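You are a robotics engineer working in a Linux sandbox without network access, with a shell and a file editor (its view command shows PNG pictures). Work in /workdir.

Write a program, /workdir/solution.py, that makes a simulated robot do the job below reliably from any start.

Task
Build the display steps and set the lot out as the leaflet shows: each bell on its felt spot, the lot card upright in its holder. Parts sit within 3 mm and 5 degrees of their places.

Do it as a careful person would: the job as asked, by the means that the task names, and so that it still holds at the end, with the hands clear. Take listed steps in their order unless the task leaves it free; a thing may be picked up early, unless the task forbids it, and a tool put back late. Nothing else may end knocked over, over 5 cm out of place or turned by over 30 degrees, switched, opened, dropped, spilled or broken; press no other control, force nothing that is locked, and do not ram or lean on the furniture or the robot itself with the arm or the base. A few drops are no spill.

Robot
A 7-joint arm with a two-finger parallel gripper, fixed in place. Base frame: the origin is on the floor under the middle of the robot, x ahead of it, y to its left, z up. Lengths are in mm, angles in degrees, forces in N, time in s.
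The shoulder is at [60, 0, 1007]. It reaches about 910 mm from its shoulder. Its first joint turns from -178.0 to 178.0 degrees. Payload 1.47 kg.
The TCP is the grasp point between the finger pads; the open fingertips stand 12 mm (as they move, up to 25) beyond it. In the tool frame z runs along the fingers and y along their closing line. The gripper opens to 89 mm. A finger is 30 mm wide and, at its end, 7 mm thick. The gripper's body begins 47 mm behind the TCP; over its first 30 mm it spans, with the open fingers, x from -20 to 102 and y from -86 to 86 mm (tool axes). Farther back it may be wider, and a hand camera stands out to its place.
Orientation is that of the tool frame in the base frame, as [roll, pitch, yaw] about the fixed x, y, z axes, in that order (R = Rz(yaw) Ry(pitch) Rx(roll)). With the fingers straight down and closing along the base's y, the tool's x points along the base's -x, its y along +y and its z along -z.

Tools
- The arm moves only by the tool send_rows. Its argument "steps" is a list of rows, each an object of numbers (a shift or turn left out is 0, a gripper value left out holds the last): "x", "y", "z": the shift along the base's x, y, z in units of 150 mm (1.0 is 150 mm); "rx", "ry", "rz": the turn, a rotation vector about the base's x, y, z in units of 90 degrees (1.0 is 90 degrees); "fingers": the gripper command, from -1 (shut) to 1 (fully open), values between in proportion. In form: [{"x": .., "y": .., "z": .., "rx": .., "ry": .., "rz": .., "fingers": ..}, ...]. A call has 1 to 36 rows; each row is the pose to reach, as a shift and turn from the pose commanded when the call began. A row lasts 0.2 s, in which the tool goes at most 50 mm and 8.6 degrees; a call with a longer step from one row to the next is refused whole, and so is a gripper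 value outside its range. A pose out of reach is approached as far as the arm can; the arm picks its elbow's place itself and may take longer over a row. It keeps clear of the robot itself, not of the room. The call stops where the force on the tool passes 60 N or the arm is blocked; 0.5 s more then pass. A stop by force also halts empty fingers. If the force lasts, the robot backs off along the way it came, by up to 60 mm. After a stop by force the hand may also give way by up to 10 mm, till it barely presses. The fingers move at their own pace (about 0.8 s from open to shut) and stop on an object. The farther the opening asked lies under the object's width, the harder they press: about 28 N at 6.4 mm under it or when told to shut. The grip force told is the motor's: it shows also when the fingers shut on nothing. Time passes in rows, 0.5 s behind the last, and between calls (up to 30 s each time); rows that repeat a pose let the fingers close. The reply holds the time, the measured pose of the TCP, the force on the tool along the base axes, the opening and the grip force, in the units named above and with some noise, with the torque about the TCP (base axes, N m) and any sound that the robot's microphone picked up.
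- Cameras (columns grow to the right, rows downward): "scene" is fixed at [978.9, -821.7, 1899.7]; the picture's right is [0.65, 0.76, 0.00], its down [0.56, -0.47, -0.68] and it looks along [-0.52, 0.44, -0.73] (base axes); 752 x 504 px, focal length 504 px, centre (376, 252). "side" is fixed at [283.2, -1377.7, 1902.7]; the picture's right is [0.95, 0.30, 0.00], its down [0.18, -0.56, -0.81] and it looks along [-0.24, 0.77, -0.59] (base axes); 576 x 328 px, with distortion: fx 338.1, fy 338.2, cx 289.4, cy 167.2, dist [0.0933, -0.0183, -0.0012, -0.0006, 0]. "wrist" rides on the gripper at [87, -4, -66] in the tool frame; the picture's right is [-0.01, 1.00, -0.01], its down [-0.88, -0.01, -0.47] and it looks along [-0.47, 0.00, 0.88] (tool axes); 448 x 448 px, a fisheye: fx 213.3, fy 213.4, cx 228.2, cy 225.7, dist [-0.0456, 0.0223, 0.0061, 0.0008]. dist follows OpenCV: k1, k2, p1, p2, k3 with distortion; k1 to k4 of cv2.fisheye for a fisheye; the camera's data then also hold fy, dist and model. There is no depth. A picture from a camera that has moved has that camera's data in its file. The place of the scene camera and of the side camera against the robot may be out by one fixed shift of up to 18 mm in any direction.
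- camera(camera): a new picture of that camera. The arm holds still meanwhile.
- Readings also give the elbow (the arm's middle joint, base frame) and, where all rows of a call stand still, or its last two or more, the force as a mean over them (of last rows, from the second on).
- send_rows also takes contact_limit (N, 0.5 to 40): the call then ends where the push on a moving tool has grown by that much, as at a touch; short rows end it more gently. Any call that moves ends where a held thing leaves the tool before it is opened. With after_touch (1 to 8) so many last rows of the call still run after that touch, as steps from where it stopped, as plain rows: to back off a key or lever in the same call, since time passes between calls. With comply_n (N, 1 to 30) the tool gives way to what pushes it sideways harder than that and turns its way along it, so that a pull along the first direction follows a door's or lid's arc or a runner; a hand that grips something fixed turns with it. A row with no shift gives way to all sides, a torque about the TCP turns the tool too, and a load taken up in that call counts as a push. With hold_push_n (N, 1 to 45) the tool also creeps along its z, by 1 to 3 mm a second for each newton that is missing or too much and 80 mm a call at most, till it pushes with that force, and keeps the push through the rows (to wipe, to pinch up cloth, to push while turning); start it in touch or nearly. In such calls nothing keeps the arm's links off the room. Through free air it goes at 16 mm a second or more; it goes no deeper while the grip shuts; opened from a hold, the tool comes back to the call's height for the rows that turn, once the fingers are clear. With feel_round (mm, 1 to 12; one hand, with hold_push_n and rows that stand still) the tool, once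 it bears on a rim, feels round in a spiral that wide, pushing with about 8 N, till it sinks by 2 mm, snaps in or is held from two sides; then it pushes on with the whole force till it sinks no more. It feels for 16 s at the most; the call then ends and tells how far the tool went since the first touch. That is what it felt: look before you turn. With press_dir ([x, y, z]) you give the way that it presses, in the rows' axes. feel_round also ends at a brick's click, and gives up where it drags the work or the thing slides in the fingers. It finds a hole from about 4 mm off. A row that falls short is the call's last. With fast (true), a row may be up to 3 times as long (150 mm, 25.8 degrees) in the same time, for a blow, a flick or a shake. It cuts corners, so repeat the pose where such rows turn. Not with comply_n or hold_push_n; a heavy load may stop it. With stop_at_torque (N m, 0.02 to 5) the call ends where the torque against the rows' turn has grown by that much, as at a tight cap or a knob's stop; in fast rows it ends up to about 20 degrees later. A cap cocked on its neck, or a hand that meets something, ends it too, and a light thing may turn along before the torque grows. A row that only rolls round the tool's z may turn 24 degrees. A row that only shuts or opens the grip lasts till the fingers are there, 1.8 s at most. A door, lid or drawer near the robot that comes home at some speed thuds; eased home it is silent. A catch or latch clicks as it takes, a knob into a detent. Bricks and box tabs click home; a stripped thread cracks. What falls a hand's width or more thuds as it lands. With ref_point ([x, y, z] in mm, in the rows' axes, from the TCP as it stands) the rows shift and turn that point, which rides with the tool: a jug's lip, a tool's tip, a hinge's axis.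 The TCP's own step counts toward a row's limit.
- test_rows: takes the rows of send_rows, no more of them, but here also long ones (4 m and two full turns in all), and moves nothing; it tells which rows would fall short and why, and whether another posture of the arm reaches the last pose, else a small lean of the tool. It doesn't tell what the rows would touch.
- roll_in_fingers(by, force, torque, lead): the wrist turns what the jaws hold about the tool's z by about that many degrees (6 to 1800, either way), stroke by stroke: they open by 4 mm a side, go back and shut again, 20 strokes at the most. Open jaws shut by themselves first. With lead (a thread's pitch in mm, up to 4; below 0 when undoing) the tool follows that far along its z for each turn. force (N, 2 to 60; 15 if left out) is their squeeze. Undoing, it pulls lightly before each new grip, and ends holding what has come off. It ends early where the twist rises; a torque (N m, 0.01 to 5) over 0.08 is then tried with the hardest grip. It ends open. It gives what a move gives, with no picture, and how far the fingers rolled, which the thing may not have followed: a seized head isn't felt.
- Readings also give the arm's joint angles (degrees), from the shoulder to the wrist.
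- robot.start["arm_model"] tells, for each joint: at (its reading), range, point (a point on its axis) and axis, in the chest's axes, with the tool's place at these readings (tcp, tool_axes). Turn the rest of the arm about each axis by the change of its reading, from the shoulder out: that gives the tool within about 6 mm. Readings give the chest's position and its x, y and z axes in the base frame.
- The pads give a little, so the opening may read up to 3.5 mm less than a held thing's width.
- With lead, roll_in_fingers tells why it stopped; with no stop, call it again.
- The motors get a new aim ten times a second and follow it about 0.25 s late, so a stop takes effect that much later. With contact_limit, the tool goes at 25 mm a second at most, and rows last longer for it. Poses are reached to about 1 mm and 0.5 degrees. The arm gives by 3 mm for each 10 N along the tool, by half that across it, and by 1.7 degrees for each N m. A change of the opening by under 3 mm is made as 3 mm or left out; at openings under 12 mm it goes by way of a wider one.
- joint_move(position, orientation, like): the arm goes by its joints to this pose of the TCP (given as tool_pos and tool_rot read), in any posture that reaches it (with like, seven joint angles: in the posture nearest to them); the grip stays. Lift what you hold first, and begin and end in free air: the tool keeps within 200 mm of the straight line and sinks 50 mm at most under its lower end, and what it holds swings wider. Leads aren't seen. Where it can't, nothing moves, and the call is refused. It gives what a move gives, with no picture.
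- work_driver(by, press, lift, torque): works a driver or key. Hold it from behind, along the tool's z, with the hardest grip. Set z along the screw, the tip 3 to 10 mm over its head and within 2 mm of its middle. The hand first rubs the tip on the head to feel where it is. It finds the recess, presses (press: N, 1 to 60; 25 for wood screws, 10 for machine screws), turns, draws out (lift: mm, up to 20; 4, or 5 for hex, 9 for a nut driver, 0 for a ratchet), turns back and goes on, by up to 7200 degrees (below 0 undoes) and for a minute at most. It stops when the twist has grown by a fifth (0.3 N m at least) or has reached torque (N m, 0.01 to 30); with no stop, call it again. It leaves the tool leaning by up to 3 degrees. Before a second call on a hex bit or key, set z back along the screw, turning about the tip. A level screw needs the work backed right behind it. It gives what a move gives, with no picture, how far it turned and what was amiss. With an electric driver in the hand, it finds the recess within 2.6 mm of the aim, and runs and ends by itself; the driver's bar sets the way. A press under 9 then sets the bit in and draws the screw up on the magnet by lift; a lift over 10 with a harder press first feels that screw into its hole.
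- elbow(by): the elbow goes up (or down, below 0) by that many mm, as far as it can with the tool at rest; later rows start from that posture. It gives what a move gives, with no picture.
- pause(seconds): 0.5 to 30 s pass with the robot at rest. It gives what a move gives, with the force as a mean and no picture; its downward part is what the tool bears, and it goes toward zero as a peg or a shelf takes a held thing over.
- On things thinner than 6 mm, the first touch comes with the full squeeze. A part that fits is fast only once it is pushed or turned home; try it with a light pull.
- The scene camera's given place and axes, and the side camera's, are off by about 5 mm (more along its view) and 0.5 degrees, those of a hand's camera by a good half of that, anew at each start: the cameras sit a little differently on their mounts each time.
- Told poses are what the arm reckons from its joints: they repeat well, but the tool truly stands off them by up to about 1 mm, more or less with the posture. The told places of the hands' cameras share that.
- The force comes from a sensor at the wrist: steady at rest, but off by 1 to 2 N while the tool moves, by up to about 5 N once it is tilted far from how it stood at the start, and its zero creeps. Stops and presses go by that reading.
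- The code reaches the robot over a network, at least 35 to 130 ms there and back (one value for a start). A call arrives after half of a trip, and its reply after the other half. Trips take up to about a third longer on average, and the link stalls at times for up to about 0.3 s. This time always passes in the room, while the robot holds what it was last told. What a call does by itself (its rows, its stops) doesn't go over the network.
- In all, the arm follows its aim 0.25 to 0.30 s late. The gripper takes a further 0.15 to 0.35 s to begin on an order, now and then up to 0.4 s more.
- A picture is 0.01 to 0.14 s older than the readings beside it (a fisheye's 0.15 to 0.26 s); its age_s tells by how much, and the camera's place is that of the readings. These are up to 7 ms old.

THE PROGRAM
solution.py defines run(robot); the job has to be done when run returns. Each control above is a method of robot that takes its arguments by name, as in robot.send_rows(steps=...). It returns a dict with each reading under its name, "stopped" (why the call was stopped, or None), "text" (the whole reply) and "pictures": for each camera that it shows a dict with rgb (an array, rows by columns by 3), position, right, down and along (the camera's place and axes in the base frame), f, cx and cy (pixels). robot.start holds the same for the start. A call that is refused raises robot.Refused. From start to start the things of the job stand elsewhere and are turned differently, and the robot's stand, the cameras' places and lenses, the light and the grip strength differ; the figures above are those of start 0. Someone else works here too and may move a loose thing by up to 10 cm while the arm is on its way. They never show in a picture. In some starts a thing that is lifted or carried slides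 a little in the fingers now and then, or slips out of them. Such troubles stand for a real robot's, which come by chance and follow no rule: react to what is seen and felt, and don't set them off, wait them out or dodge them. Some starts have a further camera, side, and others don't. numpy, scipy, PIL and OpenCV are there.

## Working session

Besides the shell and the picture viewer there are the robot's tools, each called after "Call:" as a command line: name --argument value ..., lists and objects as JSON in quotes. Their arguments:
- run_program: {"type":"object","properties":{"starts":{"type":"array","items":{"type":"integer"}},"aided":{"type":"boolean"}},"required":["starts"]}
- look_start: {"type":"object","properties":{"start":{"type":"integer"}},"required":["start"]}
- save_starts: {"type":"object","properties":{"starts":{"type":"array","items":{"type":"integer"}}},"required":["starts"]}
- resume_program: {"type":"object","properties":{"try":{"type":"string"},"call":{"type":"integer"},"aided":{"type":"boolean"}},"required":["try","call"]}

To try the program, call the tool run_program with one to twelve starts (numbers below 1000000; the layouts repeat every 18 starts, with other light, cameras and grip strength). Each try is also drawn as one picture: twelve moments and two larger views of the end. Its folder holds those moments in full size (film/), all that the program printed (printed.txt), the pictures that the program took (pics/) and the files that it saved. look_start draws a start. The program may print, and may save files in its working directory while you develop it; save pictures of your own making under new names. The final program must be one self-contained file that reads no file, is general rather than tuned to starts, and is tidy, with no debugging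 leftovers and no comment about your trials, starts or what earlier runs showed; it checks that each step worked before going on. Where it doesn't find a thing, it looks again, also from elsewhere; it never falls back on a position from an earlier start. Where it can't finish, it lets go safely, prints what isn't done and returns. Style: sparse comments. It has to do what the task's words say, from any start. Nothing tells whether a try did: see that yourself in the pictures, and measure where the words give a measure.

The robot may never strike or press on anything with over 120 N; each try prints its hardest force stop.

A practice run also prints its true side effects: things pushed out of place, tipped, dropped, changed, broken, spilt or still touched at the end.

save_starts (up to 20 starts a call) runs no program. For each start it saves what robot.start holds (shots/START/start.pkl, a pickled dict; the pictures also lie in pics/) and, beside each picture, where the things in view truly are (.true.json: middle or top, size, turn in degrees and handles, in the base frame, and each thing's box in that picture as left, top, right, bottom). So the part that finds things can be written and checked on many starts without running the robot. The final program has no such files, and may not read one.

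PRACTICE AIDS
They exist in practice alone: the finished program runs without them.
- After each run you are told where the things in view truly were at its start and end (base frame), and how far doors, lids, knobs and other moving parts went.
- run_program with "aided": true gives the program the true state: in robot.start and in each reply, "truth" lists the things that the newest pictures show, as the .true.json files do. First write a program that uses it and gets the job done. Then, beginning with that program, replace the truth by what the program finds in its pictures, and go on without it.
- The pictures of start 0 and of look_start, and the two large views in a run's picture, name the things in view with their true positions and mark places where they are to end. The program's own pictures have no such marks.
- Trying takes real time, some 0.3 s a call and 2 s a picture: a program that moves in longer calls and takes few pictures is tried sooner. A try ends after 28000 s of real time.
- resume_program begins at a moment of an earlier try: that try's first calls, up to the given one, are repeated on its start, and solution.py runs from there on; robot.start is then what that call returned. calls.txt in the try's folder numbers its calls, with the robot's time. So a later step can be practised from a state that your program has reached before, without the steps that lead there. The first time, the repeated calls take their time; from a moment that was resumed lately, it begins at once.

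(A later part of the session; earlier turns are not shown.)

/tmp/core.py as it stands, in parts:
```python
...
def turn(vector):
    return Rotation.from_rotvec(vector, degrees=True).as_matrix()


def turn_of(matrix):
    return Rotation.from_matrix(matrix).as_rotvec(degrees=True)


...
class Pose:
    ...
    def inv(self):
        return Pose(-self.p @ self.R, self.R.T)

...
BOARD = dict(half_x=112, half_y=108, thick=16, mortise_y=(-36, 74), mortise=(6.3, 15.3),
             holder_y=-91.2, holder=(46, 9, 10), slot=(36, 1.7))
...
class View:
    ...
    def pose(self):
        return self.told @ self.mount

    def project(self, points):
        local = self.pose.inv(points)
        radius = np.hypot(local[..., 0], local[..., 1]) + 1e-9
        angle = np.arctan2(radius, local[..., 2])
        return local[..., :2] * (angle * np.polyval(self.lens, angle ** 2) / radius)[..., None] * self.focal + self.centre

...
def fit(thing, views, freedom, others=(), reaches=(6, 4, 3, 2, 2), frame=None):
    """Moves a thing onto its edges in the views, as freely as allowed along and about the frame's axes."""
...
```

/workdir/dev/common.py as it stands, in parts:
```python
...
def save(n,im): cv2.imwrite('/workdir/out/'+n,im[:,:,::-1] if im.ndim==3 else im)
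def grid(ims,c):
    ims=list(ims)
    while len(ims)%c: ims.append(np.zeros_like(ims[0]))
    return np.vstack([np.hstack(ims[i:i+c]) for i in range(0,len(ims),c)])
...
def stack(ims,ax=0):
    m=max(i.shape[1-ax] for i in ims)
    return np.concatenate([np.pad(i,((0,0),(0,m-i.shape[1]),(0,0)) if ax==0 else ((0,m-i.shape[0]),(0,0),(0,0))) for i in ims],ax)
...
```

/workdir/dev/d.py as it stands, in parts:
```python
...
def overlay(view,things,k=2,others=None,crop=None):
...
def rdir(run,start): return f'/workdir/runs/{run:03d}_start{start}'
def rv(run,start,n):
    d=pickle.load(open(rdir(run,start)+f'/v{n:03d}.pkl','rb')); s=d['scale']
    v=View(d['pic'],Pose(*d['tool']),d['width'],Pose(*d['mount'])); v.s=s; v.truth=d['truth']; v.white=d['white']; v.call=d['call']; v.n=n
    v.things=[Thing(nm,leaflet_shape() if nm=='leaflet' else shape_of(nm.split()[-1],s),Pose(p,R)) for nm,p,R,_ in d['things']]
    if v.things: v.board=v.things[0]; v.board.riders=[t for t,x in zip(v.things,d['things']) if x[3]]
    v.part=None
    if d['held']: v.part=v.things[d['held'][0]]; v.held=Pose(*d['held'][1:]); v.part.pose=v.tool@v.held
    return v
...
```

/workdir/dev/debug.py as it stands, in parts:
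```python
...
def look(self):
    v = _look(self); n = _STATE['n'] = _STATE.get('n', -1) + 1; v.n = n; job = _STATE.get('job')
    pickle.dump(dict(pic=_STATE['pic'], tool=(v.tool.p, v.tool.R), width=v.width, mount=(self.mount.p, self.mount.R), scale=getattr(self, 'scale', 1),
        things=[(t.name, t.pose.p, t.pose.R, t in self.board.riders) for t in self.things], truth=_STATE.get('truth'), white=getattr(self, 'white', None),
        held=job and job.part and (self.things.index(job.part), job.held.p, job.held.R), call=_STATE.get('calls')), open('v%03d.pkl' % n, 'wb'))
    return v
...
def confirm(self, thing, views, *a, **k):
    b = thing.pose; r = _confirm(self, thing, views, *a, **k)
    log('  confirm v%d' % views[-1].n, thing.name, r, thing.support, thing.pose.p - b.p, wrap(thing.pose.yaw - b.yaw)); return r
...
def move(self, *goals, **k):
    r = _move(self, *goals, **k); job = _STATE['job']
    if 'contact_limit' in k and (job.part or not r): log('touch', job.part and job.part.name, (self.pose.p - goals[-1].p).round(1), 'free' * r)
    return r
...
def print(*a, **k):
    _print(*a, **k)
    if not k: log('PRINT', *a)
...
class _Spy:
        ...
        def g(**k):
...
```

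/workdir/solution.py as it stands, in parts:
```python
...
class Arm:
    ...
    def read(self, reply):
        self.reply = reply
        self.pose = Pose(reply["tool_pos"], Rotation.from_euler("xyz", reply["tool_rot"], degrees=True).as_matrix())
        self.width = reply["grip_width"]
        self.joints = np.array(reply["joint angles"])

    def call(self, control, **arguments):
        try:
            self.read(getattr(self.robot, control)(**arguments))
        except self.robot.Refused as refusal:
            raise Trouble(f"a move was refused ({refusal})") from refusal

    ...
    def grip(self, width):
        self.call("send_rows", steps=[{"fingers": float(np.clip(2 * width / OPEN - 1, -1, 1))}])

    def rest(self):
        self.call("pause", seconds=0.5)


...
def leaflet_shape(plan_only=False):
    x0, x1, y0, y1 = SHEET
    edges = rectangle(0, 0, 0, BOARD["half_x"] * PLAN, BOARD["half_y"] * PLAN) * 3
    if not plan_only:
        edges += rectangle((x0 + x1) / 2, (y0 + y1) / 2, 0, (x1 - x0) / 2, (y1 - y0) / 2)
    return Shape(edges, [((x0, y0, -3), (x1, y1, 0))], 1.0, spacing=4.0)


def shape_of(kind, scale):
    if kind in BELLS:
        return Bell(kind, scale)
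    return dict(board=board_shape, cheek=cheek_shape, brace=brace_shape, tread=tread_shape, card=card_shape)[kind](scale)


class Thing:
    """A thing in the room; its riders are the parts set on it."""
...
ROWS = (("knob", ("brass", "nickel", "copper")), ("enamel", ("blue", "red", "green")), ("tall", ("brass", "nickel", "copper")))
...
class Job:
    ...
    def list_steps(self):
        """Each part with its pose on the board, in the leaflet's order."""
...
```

View /workdir/out/a.png

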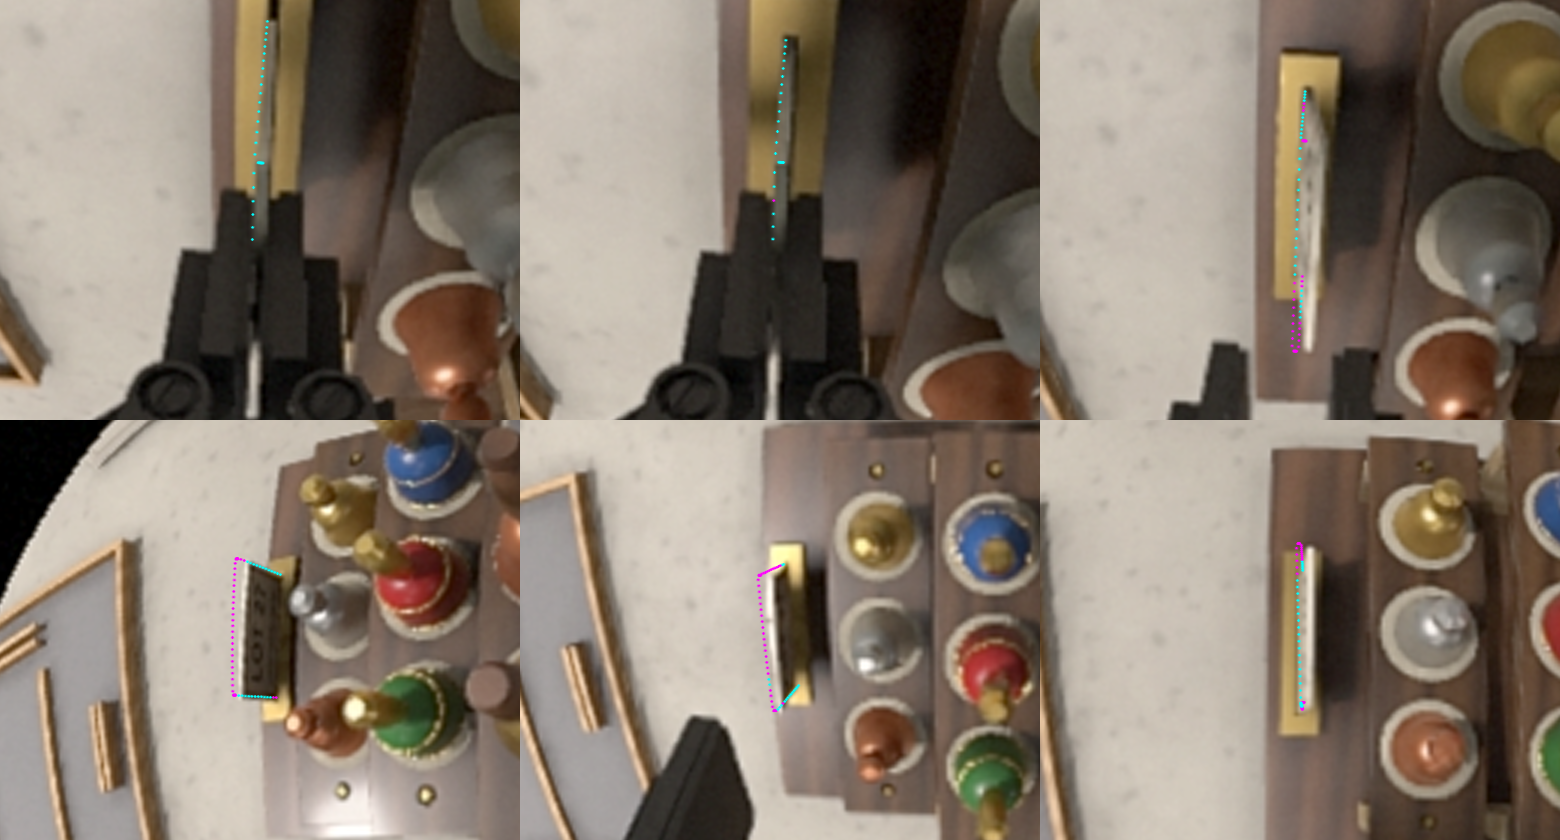

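```bash
cd /workdir/dev && cat > t17.py <<'E'
from d import *
ims=[]
V=[rv(10,10,n) for n in (135,136,137,138)]
v=V[-1]; c=[t for t in v.things if t.kind=='card'][0]; s=v.s
seat=v.board.pose@Pose((0,BOARD['holder_y']*s,0))
for t0 in (-6,-3,0,3):
    c.pose=seat@Pose(R=turn(X*t0))
    sc=fit(c,V,(1,.5,1,5,.3,.5),v.things,frame=seat); e=seat.inv@c.pose
    print(t0,sc,e.p,turn_of(e.R))
for w in V: ims.append(overlay(w,[c],4,v.things,(400,420)))
for n in (132,133):
    w=rv(10,10,n); g=np.mgrid[-12:12:.06,-50:50:.0625]; P=(w.board.pose@Pose((0,BOARD['holder_y']*s,10*s)))(np.stack([g[1],-g[0],0*g[0]],-1)*s)
    im=cv2.remap(w.rgb,*np.moveaxis(w.project(P).astype(np.float32),-1,0),cv2.INTER_CUBIC); ims.append(np.clip(im,0,255).astype(np.uint8))
save('a.png',stack([grid(ims[:4],4),ims[4],ims[5]])); print(s)
E
python3 t17.py && echo ok; ls ../runs/010_start10 | grep -v pkl; grep -il card ../runs/010_start10/* 2>/dev/null | grep -v pkl
```

```text
-6 0.7524100018803879 [ 0.79 -0.56 -2.74] [-6.21 -0.02 -0.19]
-3 0.7542071156844061 [ 0.79 -0.55 -2.77] [-6.19 -0.02 -0.18]
0 0.7229631697380863 [ 0.83 -0.55 -1.72] [-6.14 -0.03 -0.19]
3 0.5218128998863746 [ 0.85  0.53 -1.47] [-2.45  0.04 -0.25]
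0.975682122807202
ok
calls.txt
film
film.png
log.txt
pics
printed.txt
replies.txt
solution.py
../runs/010_start10/log.txt
../runs/010_start10/printed.txt
../runs/010_start10/solution.py
```

View /workdir/out/a.png

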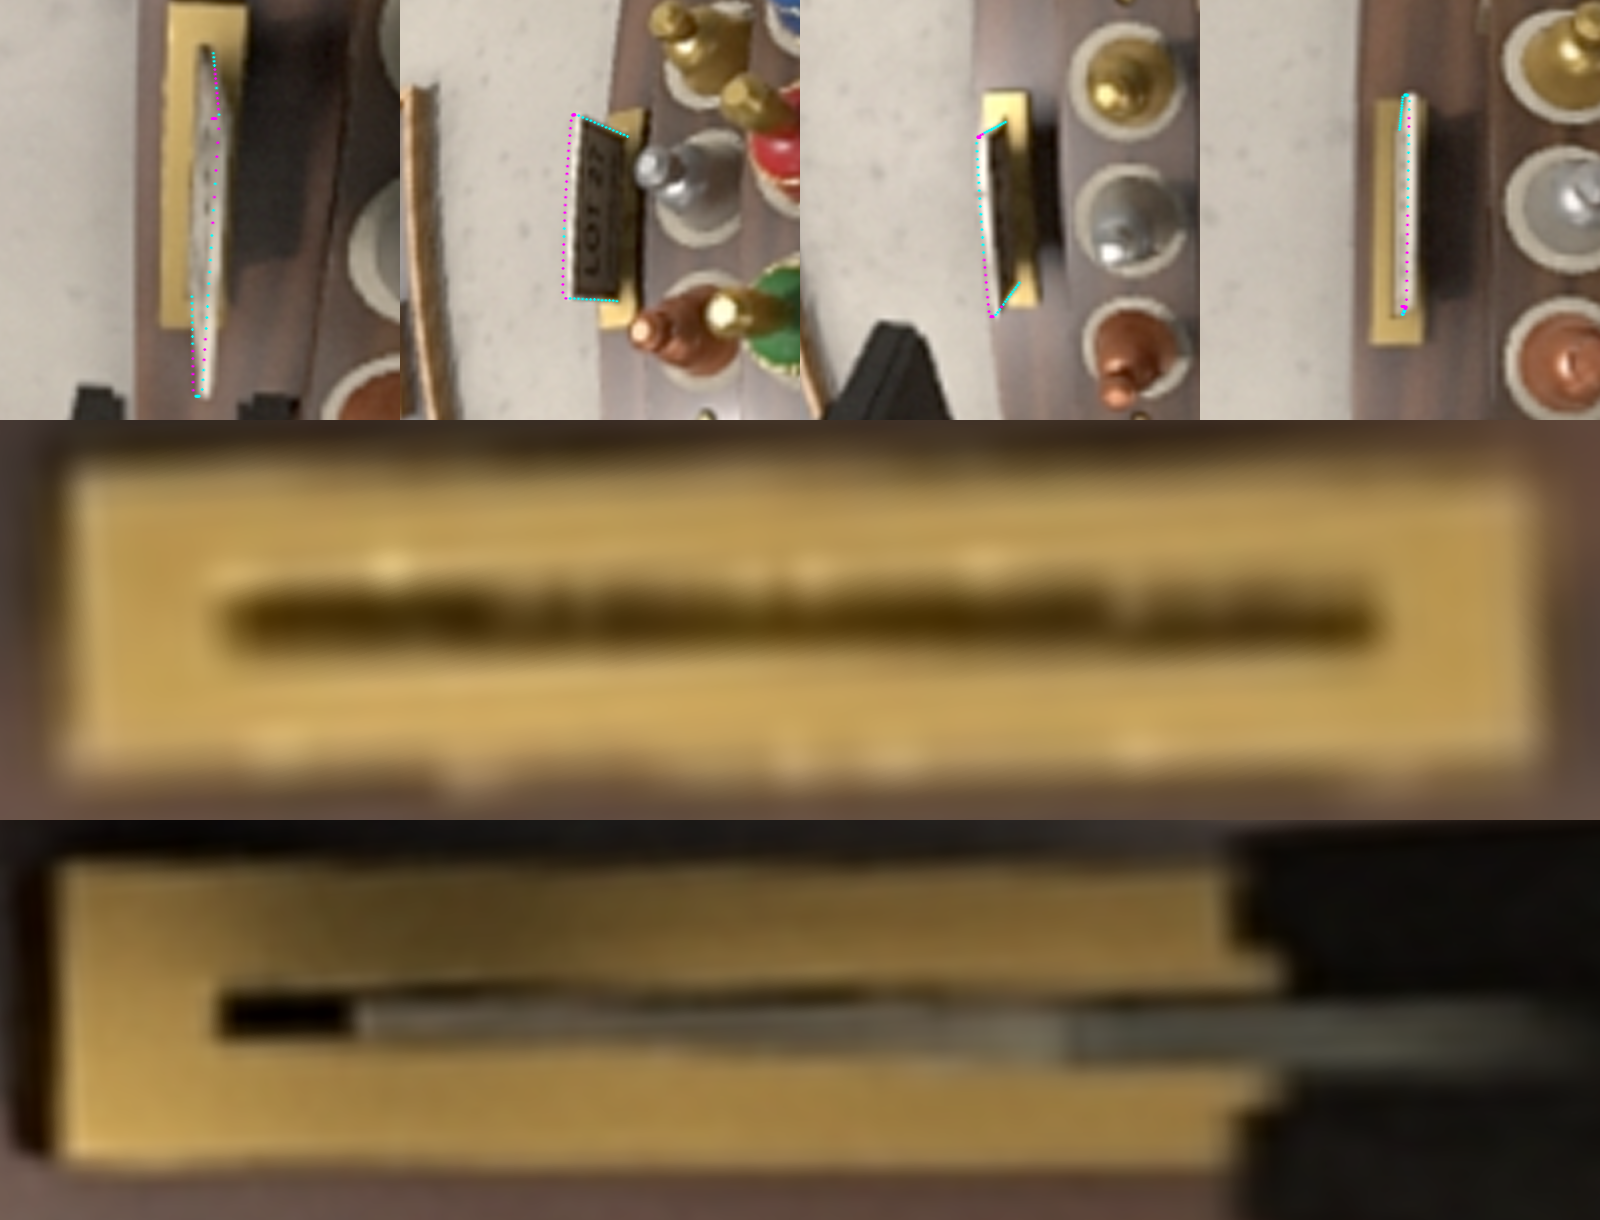

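```bash
cd /workdir && for d in runs/008_start4 runs/009_start{0,2,7,8,10}; do echo $d; grep -i card $d/log.txt | tail -8; ls $d/v*.pkl | tail -1; done; sed -n 594,604p runs/010_start10/replies.txt | cut -c1-420
```

```text
runs/008_start4
 707.1 c526   confirm v110 card True 0.65 [ 0.1   0.46 -0.01] -0.69
 715.1 c531 pick card True w 2.10 lean -15.00 side 0.00 q [ 41.  -5.   3. 139.  -6.  32.  19.]
 720.2 c535   held card 0.92 [ 1.4  -0.52 -0.54] [ 0.07  0.35 -0.09] w 2.10
 724.8 c538   held card 0.94 [-0.11  0.39 -0.09] [0.01 0.11 0.05] w 2.10
 728.5 c540 insert card 0 0 [-0.15 -0.52  7.38] [ 0.1 -0.6  0.1]
 732.1 c542 insert card 0.70 0 [ 0.39  0.18 -1.62] [-0.2 -0.1  0.1]
 737.2 c548   confirm v114 card True 0.61 [ -4.22 -12.94   0.91] 1.14
 737.2 c548 placed card True 0.61 [-13.22  -3.11   0.96] [-1.07 -0.27  1.15]
runs/008_start4/v114.pkl
runs/009_start0
runs/009_start0/v123.pkl
runs/009_start2
 718.1 c591 pick card True w 2.00 lean -0.00 side 0.00 q [ 46.  10.   2. 114.  -0.  56.  -1.]
 722.7 c595   held card 0.76 [-0.   -0.34 -0.  ] [ 0.   -0.   -0.08] w 2.00
 727.2 c598   held card 0.90 [0.   0.22 0.  ] [-0.    0.    0.08] w 2.00
 730.5 c600 insert card 0 0 [0.47 0.04 6.  ] [ 0.5 -0.1  0.4]
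 733.7 c602 insert card 0.70 0 [0.16 0.51 5.  ] [ 0.3  0.  -0.4]
 737.0 c604 insert card -0.70 0 [-0.52 -0.33 -2.1 ] [ 0.6  0.3 -0.3]
 742.1 c610   confirm v150 card True 0.76 [ 2.98  0.35 -1.06] -1.34
 742.1 c610 placed card True 0.76 [ 2.67  0.78 -1.09] [-0.07  0.09 -1.28]
runs/009_start2/v150.pkl
runs/009_start7
 780.9 c658   held card 0.81 [-0.   -0.05  0.  ] [ 0.    0.   -0.04] w 2.00
 784.3 c660 insert card 0 0 [0.67 0.04 4.81] [ 0.  -0.4 -0.1]
 787.3 c662 insert card 0.70 0 [-0.74 -0.11  4.41] [-0.5  0.3  0.7]
 790.3 c664 insert card -0.70 0 [-0.42  0.19  4.71] [-0.5 -0.1  0.9]
 793.2 c666 insert card 0 0.70 [0.42 0.03 4.51] [-0.5 -0.4  0.7]
 796.2 c668 insert card 0 -0.70 [0.73 0.35 4.61] [-0.4 -0.2  0.6]
 801.1 c674   confirm v164 card False 0.09 [0. 0. 0.] 0.00
 801.1 c674 placed card False 0.09 [ 0.06  0.23 -0.07] [ 0.   -0.   -0.03]
runs/009_start7/v164.pkl
runs/009_start8
 718.8 c619   confirm v150 card True 0.65 [-1.06  1.43  0.  ] 1.77
 720.9 c622   confirm v151 card True 0.58 [ 0.17 -0.    0.  ] -0.27
 730.1 c631 pick card True w 1.90 lean -0.00 side 0.00 q [ 39.  16.   3. 108.  -1.  56.  -4.]
 734.3 c635   held card 0.75 [ 0.   -0.75 -0.  ] [ 0.   -0.   -0.19] w 1.90
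 738.8 c638   held card 0.89 [-0.   -0.01  0.  ] [ 0.   -0.   -0.01] w 1.90
 742.3 c640 insert card 0 0 [-0.17 -0.51 -3.31] [ 0.  -0.3 -0.1]
 746.9 c646   confirm v157 card True 0.71 [-1.59  2.    0.03] -3.18
 746.9 c646 placed card True 0.71 [-0.03  2.64  0.07] [-0.23 -0.09 -3.19]
runs/009_start8/v157.pkl
runs/009_start10
runs/009_start10/v044.pkl
594 send_rows {} time_s: 788.0 | tool_pos: [529.4, 171.0, 839.4] | tool_rot: [-180.0, 0.0, 10.8] | contact_force: [0.0, 0.4, -0.1] | wrist_torque: [-0.07, -0.02, -0.01] | grip_width: 2.0 | finger_force: 24.8 | joint angles: [19.8, 15.3, 0.2, 120.1, 0.0, 44.6, 9.2] | joints allow a turn about the tool's z of: [170.0, -190.0]
595 pause {'seconds': 0.5} time_s: 789.1 | tool_pos: [529.4, 170.9, 839.7] | tool_rot: [-180.0, 0.0, 10.8] | contact_force: [-0.3, 0.5, 0.0] | mean force: [-0.05, 0.32, -0.05] | wrist_torque: [-0.06, -0.06, -0.01] | grip_width: 2.0 | finger_force: 24.7 | joint angles: [19.8, 15.2, 0.2, 120.2, 0.0, 44.6, 9.2]
596 camera {'camera': 'wrist'} taken
597 send_rows {} time_s: 790.7 | tool_pos: [529.7, 171.1, 833.5] | tool_rot: [-180.0, 0.0, 10.8] | contact_force: [0.0, 0.4, 0.0] | wrist_torque: [-0.06, -0.02, 0.0] | grip_width: 2.0 | finger_force: 24.6 | joint angles: [19.8, 15.9, 0.2, 120.3, 0.0, 43.8, 9.2] | joints allow a turn about the tool's z of: [200.0, -220.0]
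598 send_rows {'contact_limit': 6} time_s: 793.2 | tool_pos: [529.9, 171.1, 817.3] | tool_rot: [-180.0, 0.0, 10.8] | contact_force: [-0.4, 0.2, 0.8] | wrist_torque: [-0.06, -0.02, 0.01] | grip_width: 2.0 | finger_force: 24.9 | joint angles: [19.7, 17.8, 0.3, 120.9, -0.1, 41.3, 9.2] | joints allow a turn about the tool's z of: [200.0, -220.0] | stopped in row 9: the force on the tool changed by as much as was asked; t
599 pause {'seconds': 0.5} time_s: 794.3 | tool_pos: [530.1, 171.1, 817.3] | tool_rot: [-180.0, 0.0, 10.8] | contact_force: [0.0, 0.3, 0.1] | mean force: [-0.2, 0.15, 0.19] | wrist_torque: [-0.05, 0.0, 0.0] | grip_width: 2.0 | finger_force: 24.4 | joint angles: [19.7, 17.8, 0.3, 120.8, -0.1, 41.3, 9.2]
600 camera {'camera': 'wrist'} taken
601 send_rows {} time_s: 796.3 | tool_pos: [530.1, 171.1, 817.3] | tool_rot: [-180.0, 0.0, 10.8] | contact_force: [-0.1, 0.1, 0.0] | mean force: [-0.1, 0.23, 0.01] | wrist_torque: [-0.02, -0.04, 0.01] | grip_width: 16.0 | finger_force: 0.0 | joint angles: [19.7, 17.8, 0.3, 120.8, -0.1, 41.3, 9.2] | joints allow a turn about the tool's z of: [200.0, -220.0]
602 send_rows {} time_s: 798.3 | tool_pos: [529.2, 170.9, 887.5] | tool_rot: [-180.0, -0.1, 10.8] | contact_force: [-0.1, 0.2, -0.2] | wrist_torque: [-0.03, -0.02, 0.0] | grip_width: 16.0 | finger_force: 0.1 | joint angles: [19.6, 10.7, 0.4, 117.5, -0.1, 51.7, 9.3] | joints allow a turn about the tool's z of: [170.0, -190.0]
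603 pause {'seconds': 0.5} time_s: 799.5 | tool_pos: [529.1, 170.9, 887.1] | tool_rot: [-180.0, 0.0, 10.8] | contact_force: [-0.1, 0.3, 0.0] | mean force: [-0.08, 0.31, -0.1] | wrist_torque: [-0.04, -0.03, 0.01] | grip_width: 16.0 | finger_force: 0.2 | joint angles: [19.6, 10.7, 0.4, 117.5, -0.1, 51.7, 9.3]
604 camera {'camera': 'wrist'} taken
```

```bash
cd /workdir && cat > dev/restore.py <<'E'

def restore(robot, path):
    d = pickle.load(open(path, 'rb')); robot = _Spy(robot)
    if 'wrist' not in robot.start.get('pictures', {}): robot.start['pictures'] = robot.camera(camera='wrist')['pictures']
    st = pickle.load(open('/workdir/shots/0/start.pkl', 'rb'))
    r = robot.pause(seconds=0.5)
    for k, x in r.items():
        if k != 'pictures': robot.start[k] = x
    robot.start.setdefault('arm_model', st['arm_model'])
    job = Job(robot); sc = job.scene; s = sc.scale = d['scale']; sc.white = d['white']
    sc.mount.p, sc.mount.R = d['mount']
    sc.things = [Thing(n, leaflet_shape() if n == 'leaflet' else shape_of(n.split()[-1], s), Pose(p, R)) for n, p, R, _ in d['things']]
    sc.board = sc.things[0]; sc.board.riders = [t for t, x in zip(sc.things, d['things']) if x[3]]
    sc.plan = d.get('plan') or [[f'{f} {k}' for f in fs] for k, fs in ROWS]; sc.trays = d.get('trays', {})
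    job.steps = job.list_steps()
    for st in job.steps:
        for t in sc.board.riders:
            if t.name.split()[-1] == st.name.split()[-1] and np.linalg.norm(t.pose.p - sc.board.pose(st.seat.p)) < 9: st.part = t
    if d['held']: job.part = sc.things[d['held'][0]]; job.taken = job.held = Pose(*d['held'][1:])
    return job
E
cat > dev/exp1.py <<'E'

def run(robot):
    job = restore(robot, '/workdir/runs/010_start10/v134.pkl'); sc, arm = job.scene, job.arm; s = sc.scale
    card = job.part; job.part = None; seat = sc.board.pose @ job.steps[-1].seat; home = arm.pose; rim = seat + Z * 10 * s
    def tilt():
        v = sc.look(); sc.confirm(sc.board, [v]); st = sc.board.pose @ job.steps[-1].seat; out = []
        for t in (-6, -3, 0, 3, 6):
            f = st + Z * 5; card.pose = f @ Pose(R=turn(X * t)) @ f.inv @ st
            q = fit(card, [v], (1, .2, 0, 5, 0, .2), sc.things, (3, 2, 2), f); e = st.inv @ card.pose
            out.append((round(q, 2), turn_of(e.R)[0].round(1), e.p[1].round(1)))
        return 'v%d %s' % (v.n, np.array(max(out)))
    for tau, delta, press in ((0, 0, 1), (2, 0.8, 1), (-2, -0.8, 1), (1, 1.2, 0), (3, 0.3, 1), (0, 0, 0)):
        goal = rim @ Pose(Y * delta, turn(-X * tau)) @ rim.inv @ home
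        arm.move(goal + Z * 0.5); arm.rest(); f1 = np.array(arm.reply['mean force']) @ seat.R
        if press: arm.move(goal + Z * -press)
        else: arm.move(goal)
        arm.rest(); f2 = np.array(arm.reply['mean force']) @ seat.R; e = (arm.pose.p - goal.p) @ seat.R
        arm.grip(16); arm.move(home + Z * 45, step=10); a = tilt(); arm.call('pause', seconds=30); b = tilt()
        print(tau, delta, press, f1, f2, e, a, b)
        arm.move(home, step=5); arm.grip(0)
E
cat src/[1-9]*.py dev/debug.py dev/restore.py dev/exp1.py > solution.py; sed -n 598,603p runs/010_start10/calls.txt | cut -c1-150
```

```text
598 793.2 s send_rows
599 794.3 s pause
600 794.4 s camera
601 796.3 s send_rows
602 798.3 s send_rows
603 799.5 s pause
```

Call:
resume_program --try "010_start10" --call 600 --aided true

```text
start 10: the program ran to its end; ended at 1064 s after 79 calls; force stops 0; side effects: none; picture: runs/011_start10/film.png
truly, at the start (base frame, mm): display board middle [547.0, 83.0, 758.0], turned -170.0 degrees; stepped cheek middle [793.0, -125.0, 809.0], turned -153.0 degrees; stepped cheek middle [835.0, -103.0, 809.0], turned -153.0 degrees; slotted brace middle [513.0, 472.0, 775.0], turned 109.0 degrees; display tread middle [323.0, 411.0, 763.0], turned 109.0 degrees; display tread middle [387.0, 427.0, 763.0], turned 109.0 degrees; display tread middle [457.0, 453.0, 763.0], turned 110.0 degrees; brass knob bell middle [665.0, -218.0, 773.0], turned 124.0 degrees; nickel knob bell middle [715.0, -193.0, 773.0], turned -113.0 degrees; copper knob bell middle [639.0, -148.0, 773.0], turned 107.0 degrees; blue enamel bell middle [776.0, -222.0, 782.0], turned -94.0 degrees; red enamel bell middle [695.0, -121.0, 782.0], turned -134.0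 degrees; green enamel bell middle [617.0, -88.0, 782.0], turned -90.0 degrees; tall nickel bell middle [709.0, -54.0, 792.0], turned 94.0 degrees; tall copper bell middle [759.0, -140.0, 792.0], turned -141.0 degrees; tall brass bell middle [699.0, -261.0, 792.0], turned -124.0 degrees
truly, at the end (base frame, mm): display board middle [547.0, 83.0, 758.0], turned -170.0 degrees; stepped cheek middle [632.0, 77.0, 807.0], turned -170.0 degrees; stepped cheek middle [470.0, 47.0, 807.0], turned -170.0 degrees; slotted brace middle [564.0, -8.0, 830.0], turned 11.0 degrees; display tread middle [541.0, 116.0, 793.0], turned 11.0 degrees; display tread middle [551.0, 62.0, 826.0], turned 11.0 degrees; display tread middle [562.0, 8.0, 859.0], turned 11.0 degrees; brass knob bell middle [591.0, 124.0, 819.0], turned -119.0 degrees; nickel knob bell middle [542.0, 115.0, 819.0], turned 2.0 degrees; copper knob bell middle [491.0, 107.0, 819.0], turned -137.0 degrees; blue enamel bell middle [601.0, 72.0, 861.0], turned -113.0 degrees; red enamel bell middle [551.0, 62.0, 861.0], turned -19.0 degrees; green enamel bell middle [501.0, 53.0, 861.0], turned 70.0 degrees; tall nickel bell middle [611.0, 17.0, 905.0], turned 105.0 degrees; tall copper bell middle [561.0, 9.0, 905.0], turned -130.0 degrees; tall brass bell middle [510.0, -1.0, 905.0], turned -113.0 degrees
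0 0 1 [ 0.06 -0.22  0.  ] [ 0.48 -0.22  2.5 ] [-0.02 -0.1   0.  ] v0 [ 0.88 -6.3  -0.6 ] v1 [ 0.89 -6.4  -0.6 ]
2 0.8 1 [-0.14 -0.46 -0.18] [ 0.73 -0.57  2.24] [ 0.62 -0.22 -0.38] v2 [0.85 6.2  0.6 ] v3 [0.85 6.2  0.6 ]
-2 -0.8 1 [-0.03  1.81 -0.06] [1.25 2.6  1.3 ] [0.56 0.   0.34] v4 [0.81 2.8  0.3 ] v5 [0.82 2.8  0.3 ]
1 1.2 0 [-0.13 -0.71 -0.1 ] [-0.06 -0.67 -0.05] [ 0.59 -0.51  0.1 ] v6 [0.8 6.4 0.6] v7 [0.79 6.4  0.6 ]
3 0.3 1 [-0.21 -0.56 -0.17] [-0.11 -0.63  2.33] [ 0.46 -0.31 -0.35] v8 [ 0.87 -6.8  -0.7 ] v9 [ 0.88 -6.8  -0.7 ]
0 0 0 [ 0.03 -0.3  -0.1 ] [ 0.01 -0.44 -0.09] [ 0.71 -0.54 -0.3 ] v10 [ 0.9  0.  -0. ] v11 [ 0.89  0.   -0.  ]
```

```bash
cd /workdir && python3 - <<'E'
s=open('dev/exp1.py').read()
i=s.index("    for tau, delta, press")
s=s[:i]+'''    for w, delta, press in ((3.3, 0, 1), (3.3, .8, 0), (3.3, -.8, -1), (3.3, 0, -1), (4.2, 0, 1), (4.2, .8, 0), (4.2, -.8, -1), (4.2, 0, -1), (5.2, 0, 1), (5.2, .8, 0), (5.2, -.8, -1), (5.2, 0, -1)):
        goal = home + seat.R @ Y * delta
        arm.move(goal + Z * 2); arm.move(goal + Z * -press)
        arm.rest(); f2 = np.array(arm.reply['mean force']) @ seat.R; e = (arm.pose.p - goal.p) @ seat.R
        t0 = arm.reply['time_s']; arm.grip(w); t1 = arm.reply['time_s'] - t0; arm.rest(); got = arm.width
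        arm.grip(16); arm.move(home + Z * 45, step=10); a = tilt()
        print(w, got, round(t1, 1), delta, press, f2, e, a)
        arm.move(home, step=5); arm.grip(0)
'''
open('dev/exp1.py','w').write(s)
E
cat src/[1-9]*.py dev/debug.py dev/restore.py dev/exp1.py > solution.py
```

```text
(no output)
```

Call:
resume_program --try "010_start10" --call 600 --aided true

```text
start 10: the program ran to its end; ended at 960 s after 133 calls; force stops 0; side effects: none; picture: runs/012_start10/film.png
truly, at the start (base frame, mm): display board middle [547.0, 83.0, 758.0], turned -170.0 degrees; stepped cheek middle [793.0, -125.0, 809.0], turned -153.0 degrees; stepped cheek middle [835.0, -103.0, 809.0], turned -153.0 degrees; slotted brace middle [513.0, 472.0, 775.0], turned 109.0 degrees; display tread middle [323.0, 411.0, 763.0], turned 109.0 degrees; display tread middle [387.0, 427.0, 763.0], turned 109.0 degrees; display tread middle [457.0, 453.0, 763.0], turned 110.0 degrees; brass knob bell middle [665.0, -218.0, 773.0], turned 124.0 degrees; nickel knob bell middle [715.0, -193.0, 773.0], turned -113.0 degrees; copper knob bell middle [639.0, -148.0, 773.0], turned 107.0 degrees; blue enamel bell middle [776.0, -222.0, 782.0], turned -94.0 degrees; red enamel bell middle [695.0, -121.0, 782.0], turned -134.0 degrees; green enamel bell middle [617.0, -88.0, 782.0], turned -90.0 degrees; tall nickel bell middle [709.0, -54.0, 792.0], turned 94.0 degrees; tall copper bell middle [759.0, -140.0, 792.0], turned -141.0 degrees; tall brass bell middle [699.0, -261.0, 792.0], turned -124.0 degrees
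truly, at the end (base frame, mm): display board middle [547.0, 83.0, 758.0], turned -170.0 degrees; stepped cheek middle [632.0, 77.0, 807.0], turned -170.0 degrees; stepped cheek middle [470.0, 47.0, 807.0], turned -170.0 degrees; slotted brace middle [563.0, -8.0, 830.0], turned 11.0 degrees; display tread middle [541.0, 116.0, 793.0], turned 11.0 degrees; display tread middle [551.0, 62.0, 826.0], turned 11.0 degrees; display tread middle [562.0, 8.0, 859.0], turned 11.0 degrees; brass knob bell middle [591.0, 125.0, 819.0], turned -119.0 degrees; nickel knob bell middle [542.0, 115.0, 819.0], turned 2.0 degrees; copper knob bell middle [491.0, 107.0, 819.0], turned -137.0 degrees; blue enamel bell middle [601.0, 72.0, 861.0], turned -113.0 degrees; red enamel bell middle [551.0, 62.0, 861.0], turned -19.0 degrees; green enamel bell middle [501.0, 53.0, 861.0], turned 70.0 degrees; tall nickel bell middle [611.0, 17.0, 905.0], turned 105.0 degrees; tall copper bell middle [561.0, 9.0, 905.0], turned -130.0 degrees; tall brass bell middle [510.0, -1.0, 905.0], turned -113.0 degrees
3.3 2.0 1.4 0 1 [-0.14 -0.31  2.13] [-0.2   0.04 -0.3 ] v0 [0.82 2.6  0.2 ]
3.3 2.0 1.3 0.8 0 [ 0.06 -0.29 -0.02] [ 0.15 -0.01 -0.1 ] v1 [ 0.86 -0.3  -0.  ]
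3.3 2.0 1.4 -0.8 -1 [0.4  2.19 1.06] [ 0.15 -0.04  1.3 ] v2 [ 0.8 -7.  -0.7]
3.3 2.0 1.4 0 -1 [-0.13 -0.38 -0.26] [ 0.28 -0.66  0.8 ] v3 [ 0.89  0.5  -0.  ]
4.2 2.0 1.3 0 1 [-0.38 -0.51  1.85] [ 0.01 -0.51 -0.6 ] v4 [ 0.89  0.2  -0.  ]
4.2 2.0 1.4 0.8 0 [-0.03 -0.37 -0.13] [ 0.37 -0.97 -0.1 ] v5 [0.85 2.6  0.3 ]
4.2 2.0 1.4 -0.8 -1 [-0.23  0.27  0.05] [0.18 0.15 0.9 ] v6 [ 0.78 -7.   -0.7 ]
4.2 2.0 1.3 0 -1 [-0.04 -0.2  -0.1 ] [ 0.26 -0.25  1.4 ] v7 [ 0.89  0.4  -0.  ]
5.2 2.0 1.3 0 1 [-0.47 -0.29  1.3 ] [ 0.53 -0.41 -0.5 ] v8 [ 0.91  0.3  -0.  ]
5.2 2.0 1.3 0.8 0 [-0.31 -0.31  0.38] [ 0.27 -0.44  0.3 ] v9 [ 0.83 -2.9  -0.2 ]
5.2 4.8 1.4 -0.8 -1 [0.87 2.44 1.34] [ 0.34 -0.08  1.2 ] v10 [0.87 2.1  0.2 ]
5.2 4.8 1.3 0 -1 [ 0.06 -0.46 -0.16] [ 0.06 -0.22  0.8 ] v11 [ 0.89  0.1  -0.1 ]
```

```bash
cd /workdir/dev && python3 - <<'E'
from d import *
ims=[]
for r,st,ns in ((8,4,(112,113)),(9,2,(148,149)),(9,7,(162,163)),(9,8,(155,156)),(10,10,(131,132,133,142,143))):
    for n in ns:
        d=pickle.load(open(rdir(r,st)+f'/v{n:03d}.pkl','rb'))
        im=d['pic']['rgb'][150:330,215:255]; im=cv2.resize((255*(im/255)**.7).astype(np.uint8),None,fx=3,fy=4,interpolation=cv2.INTER_CUBIC); cv2.putText(im,f'{st}/{n}',(2,14),0,.5,(255,255,0),1); ims.append(im)
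save('a.png',np.hstack(ims))
E
```

```text
(no output)
```

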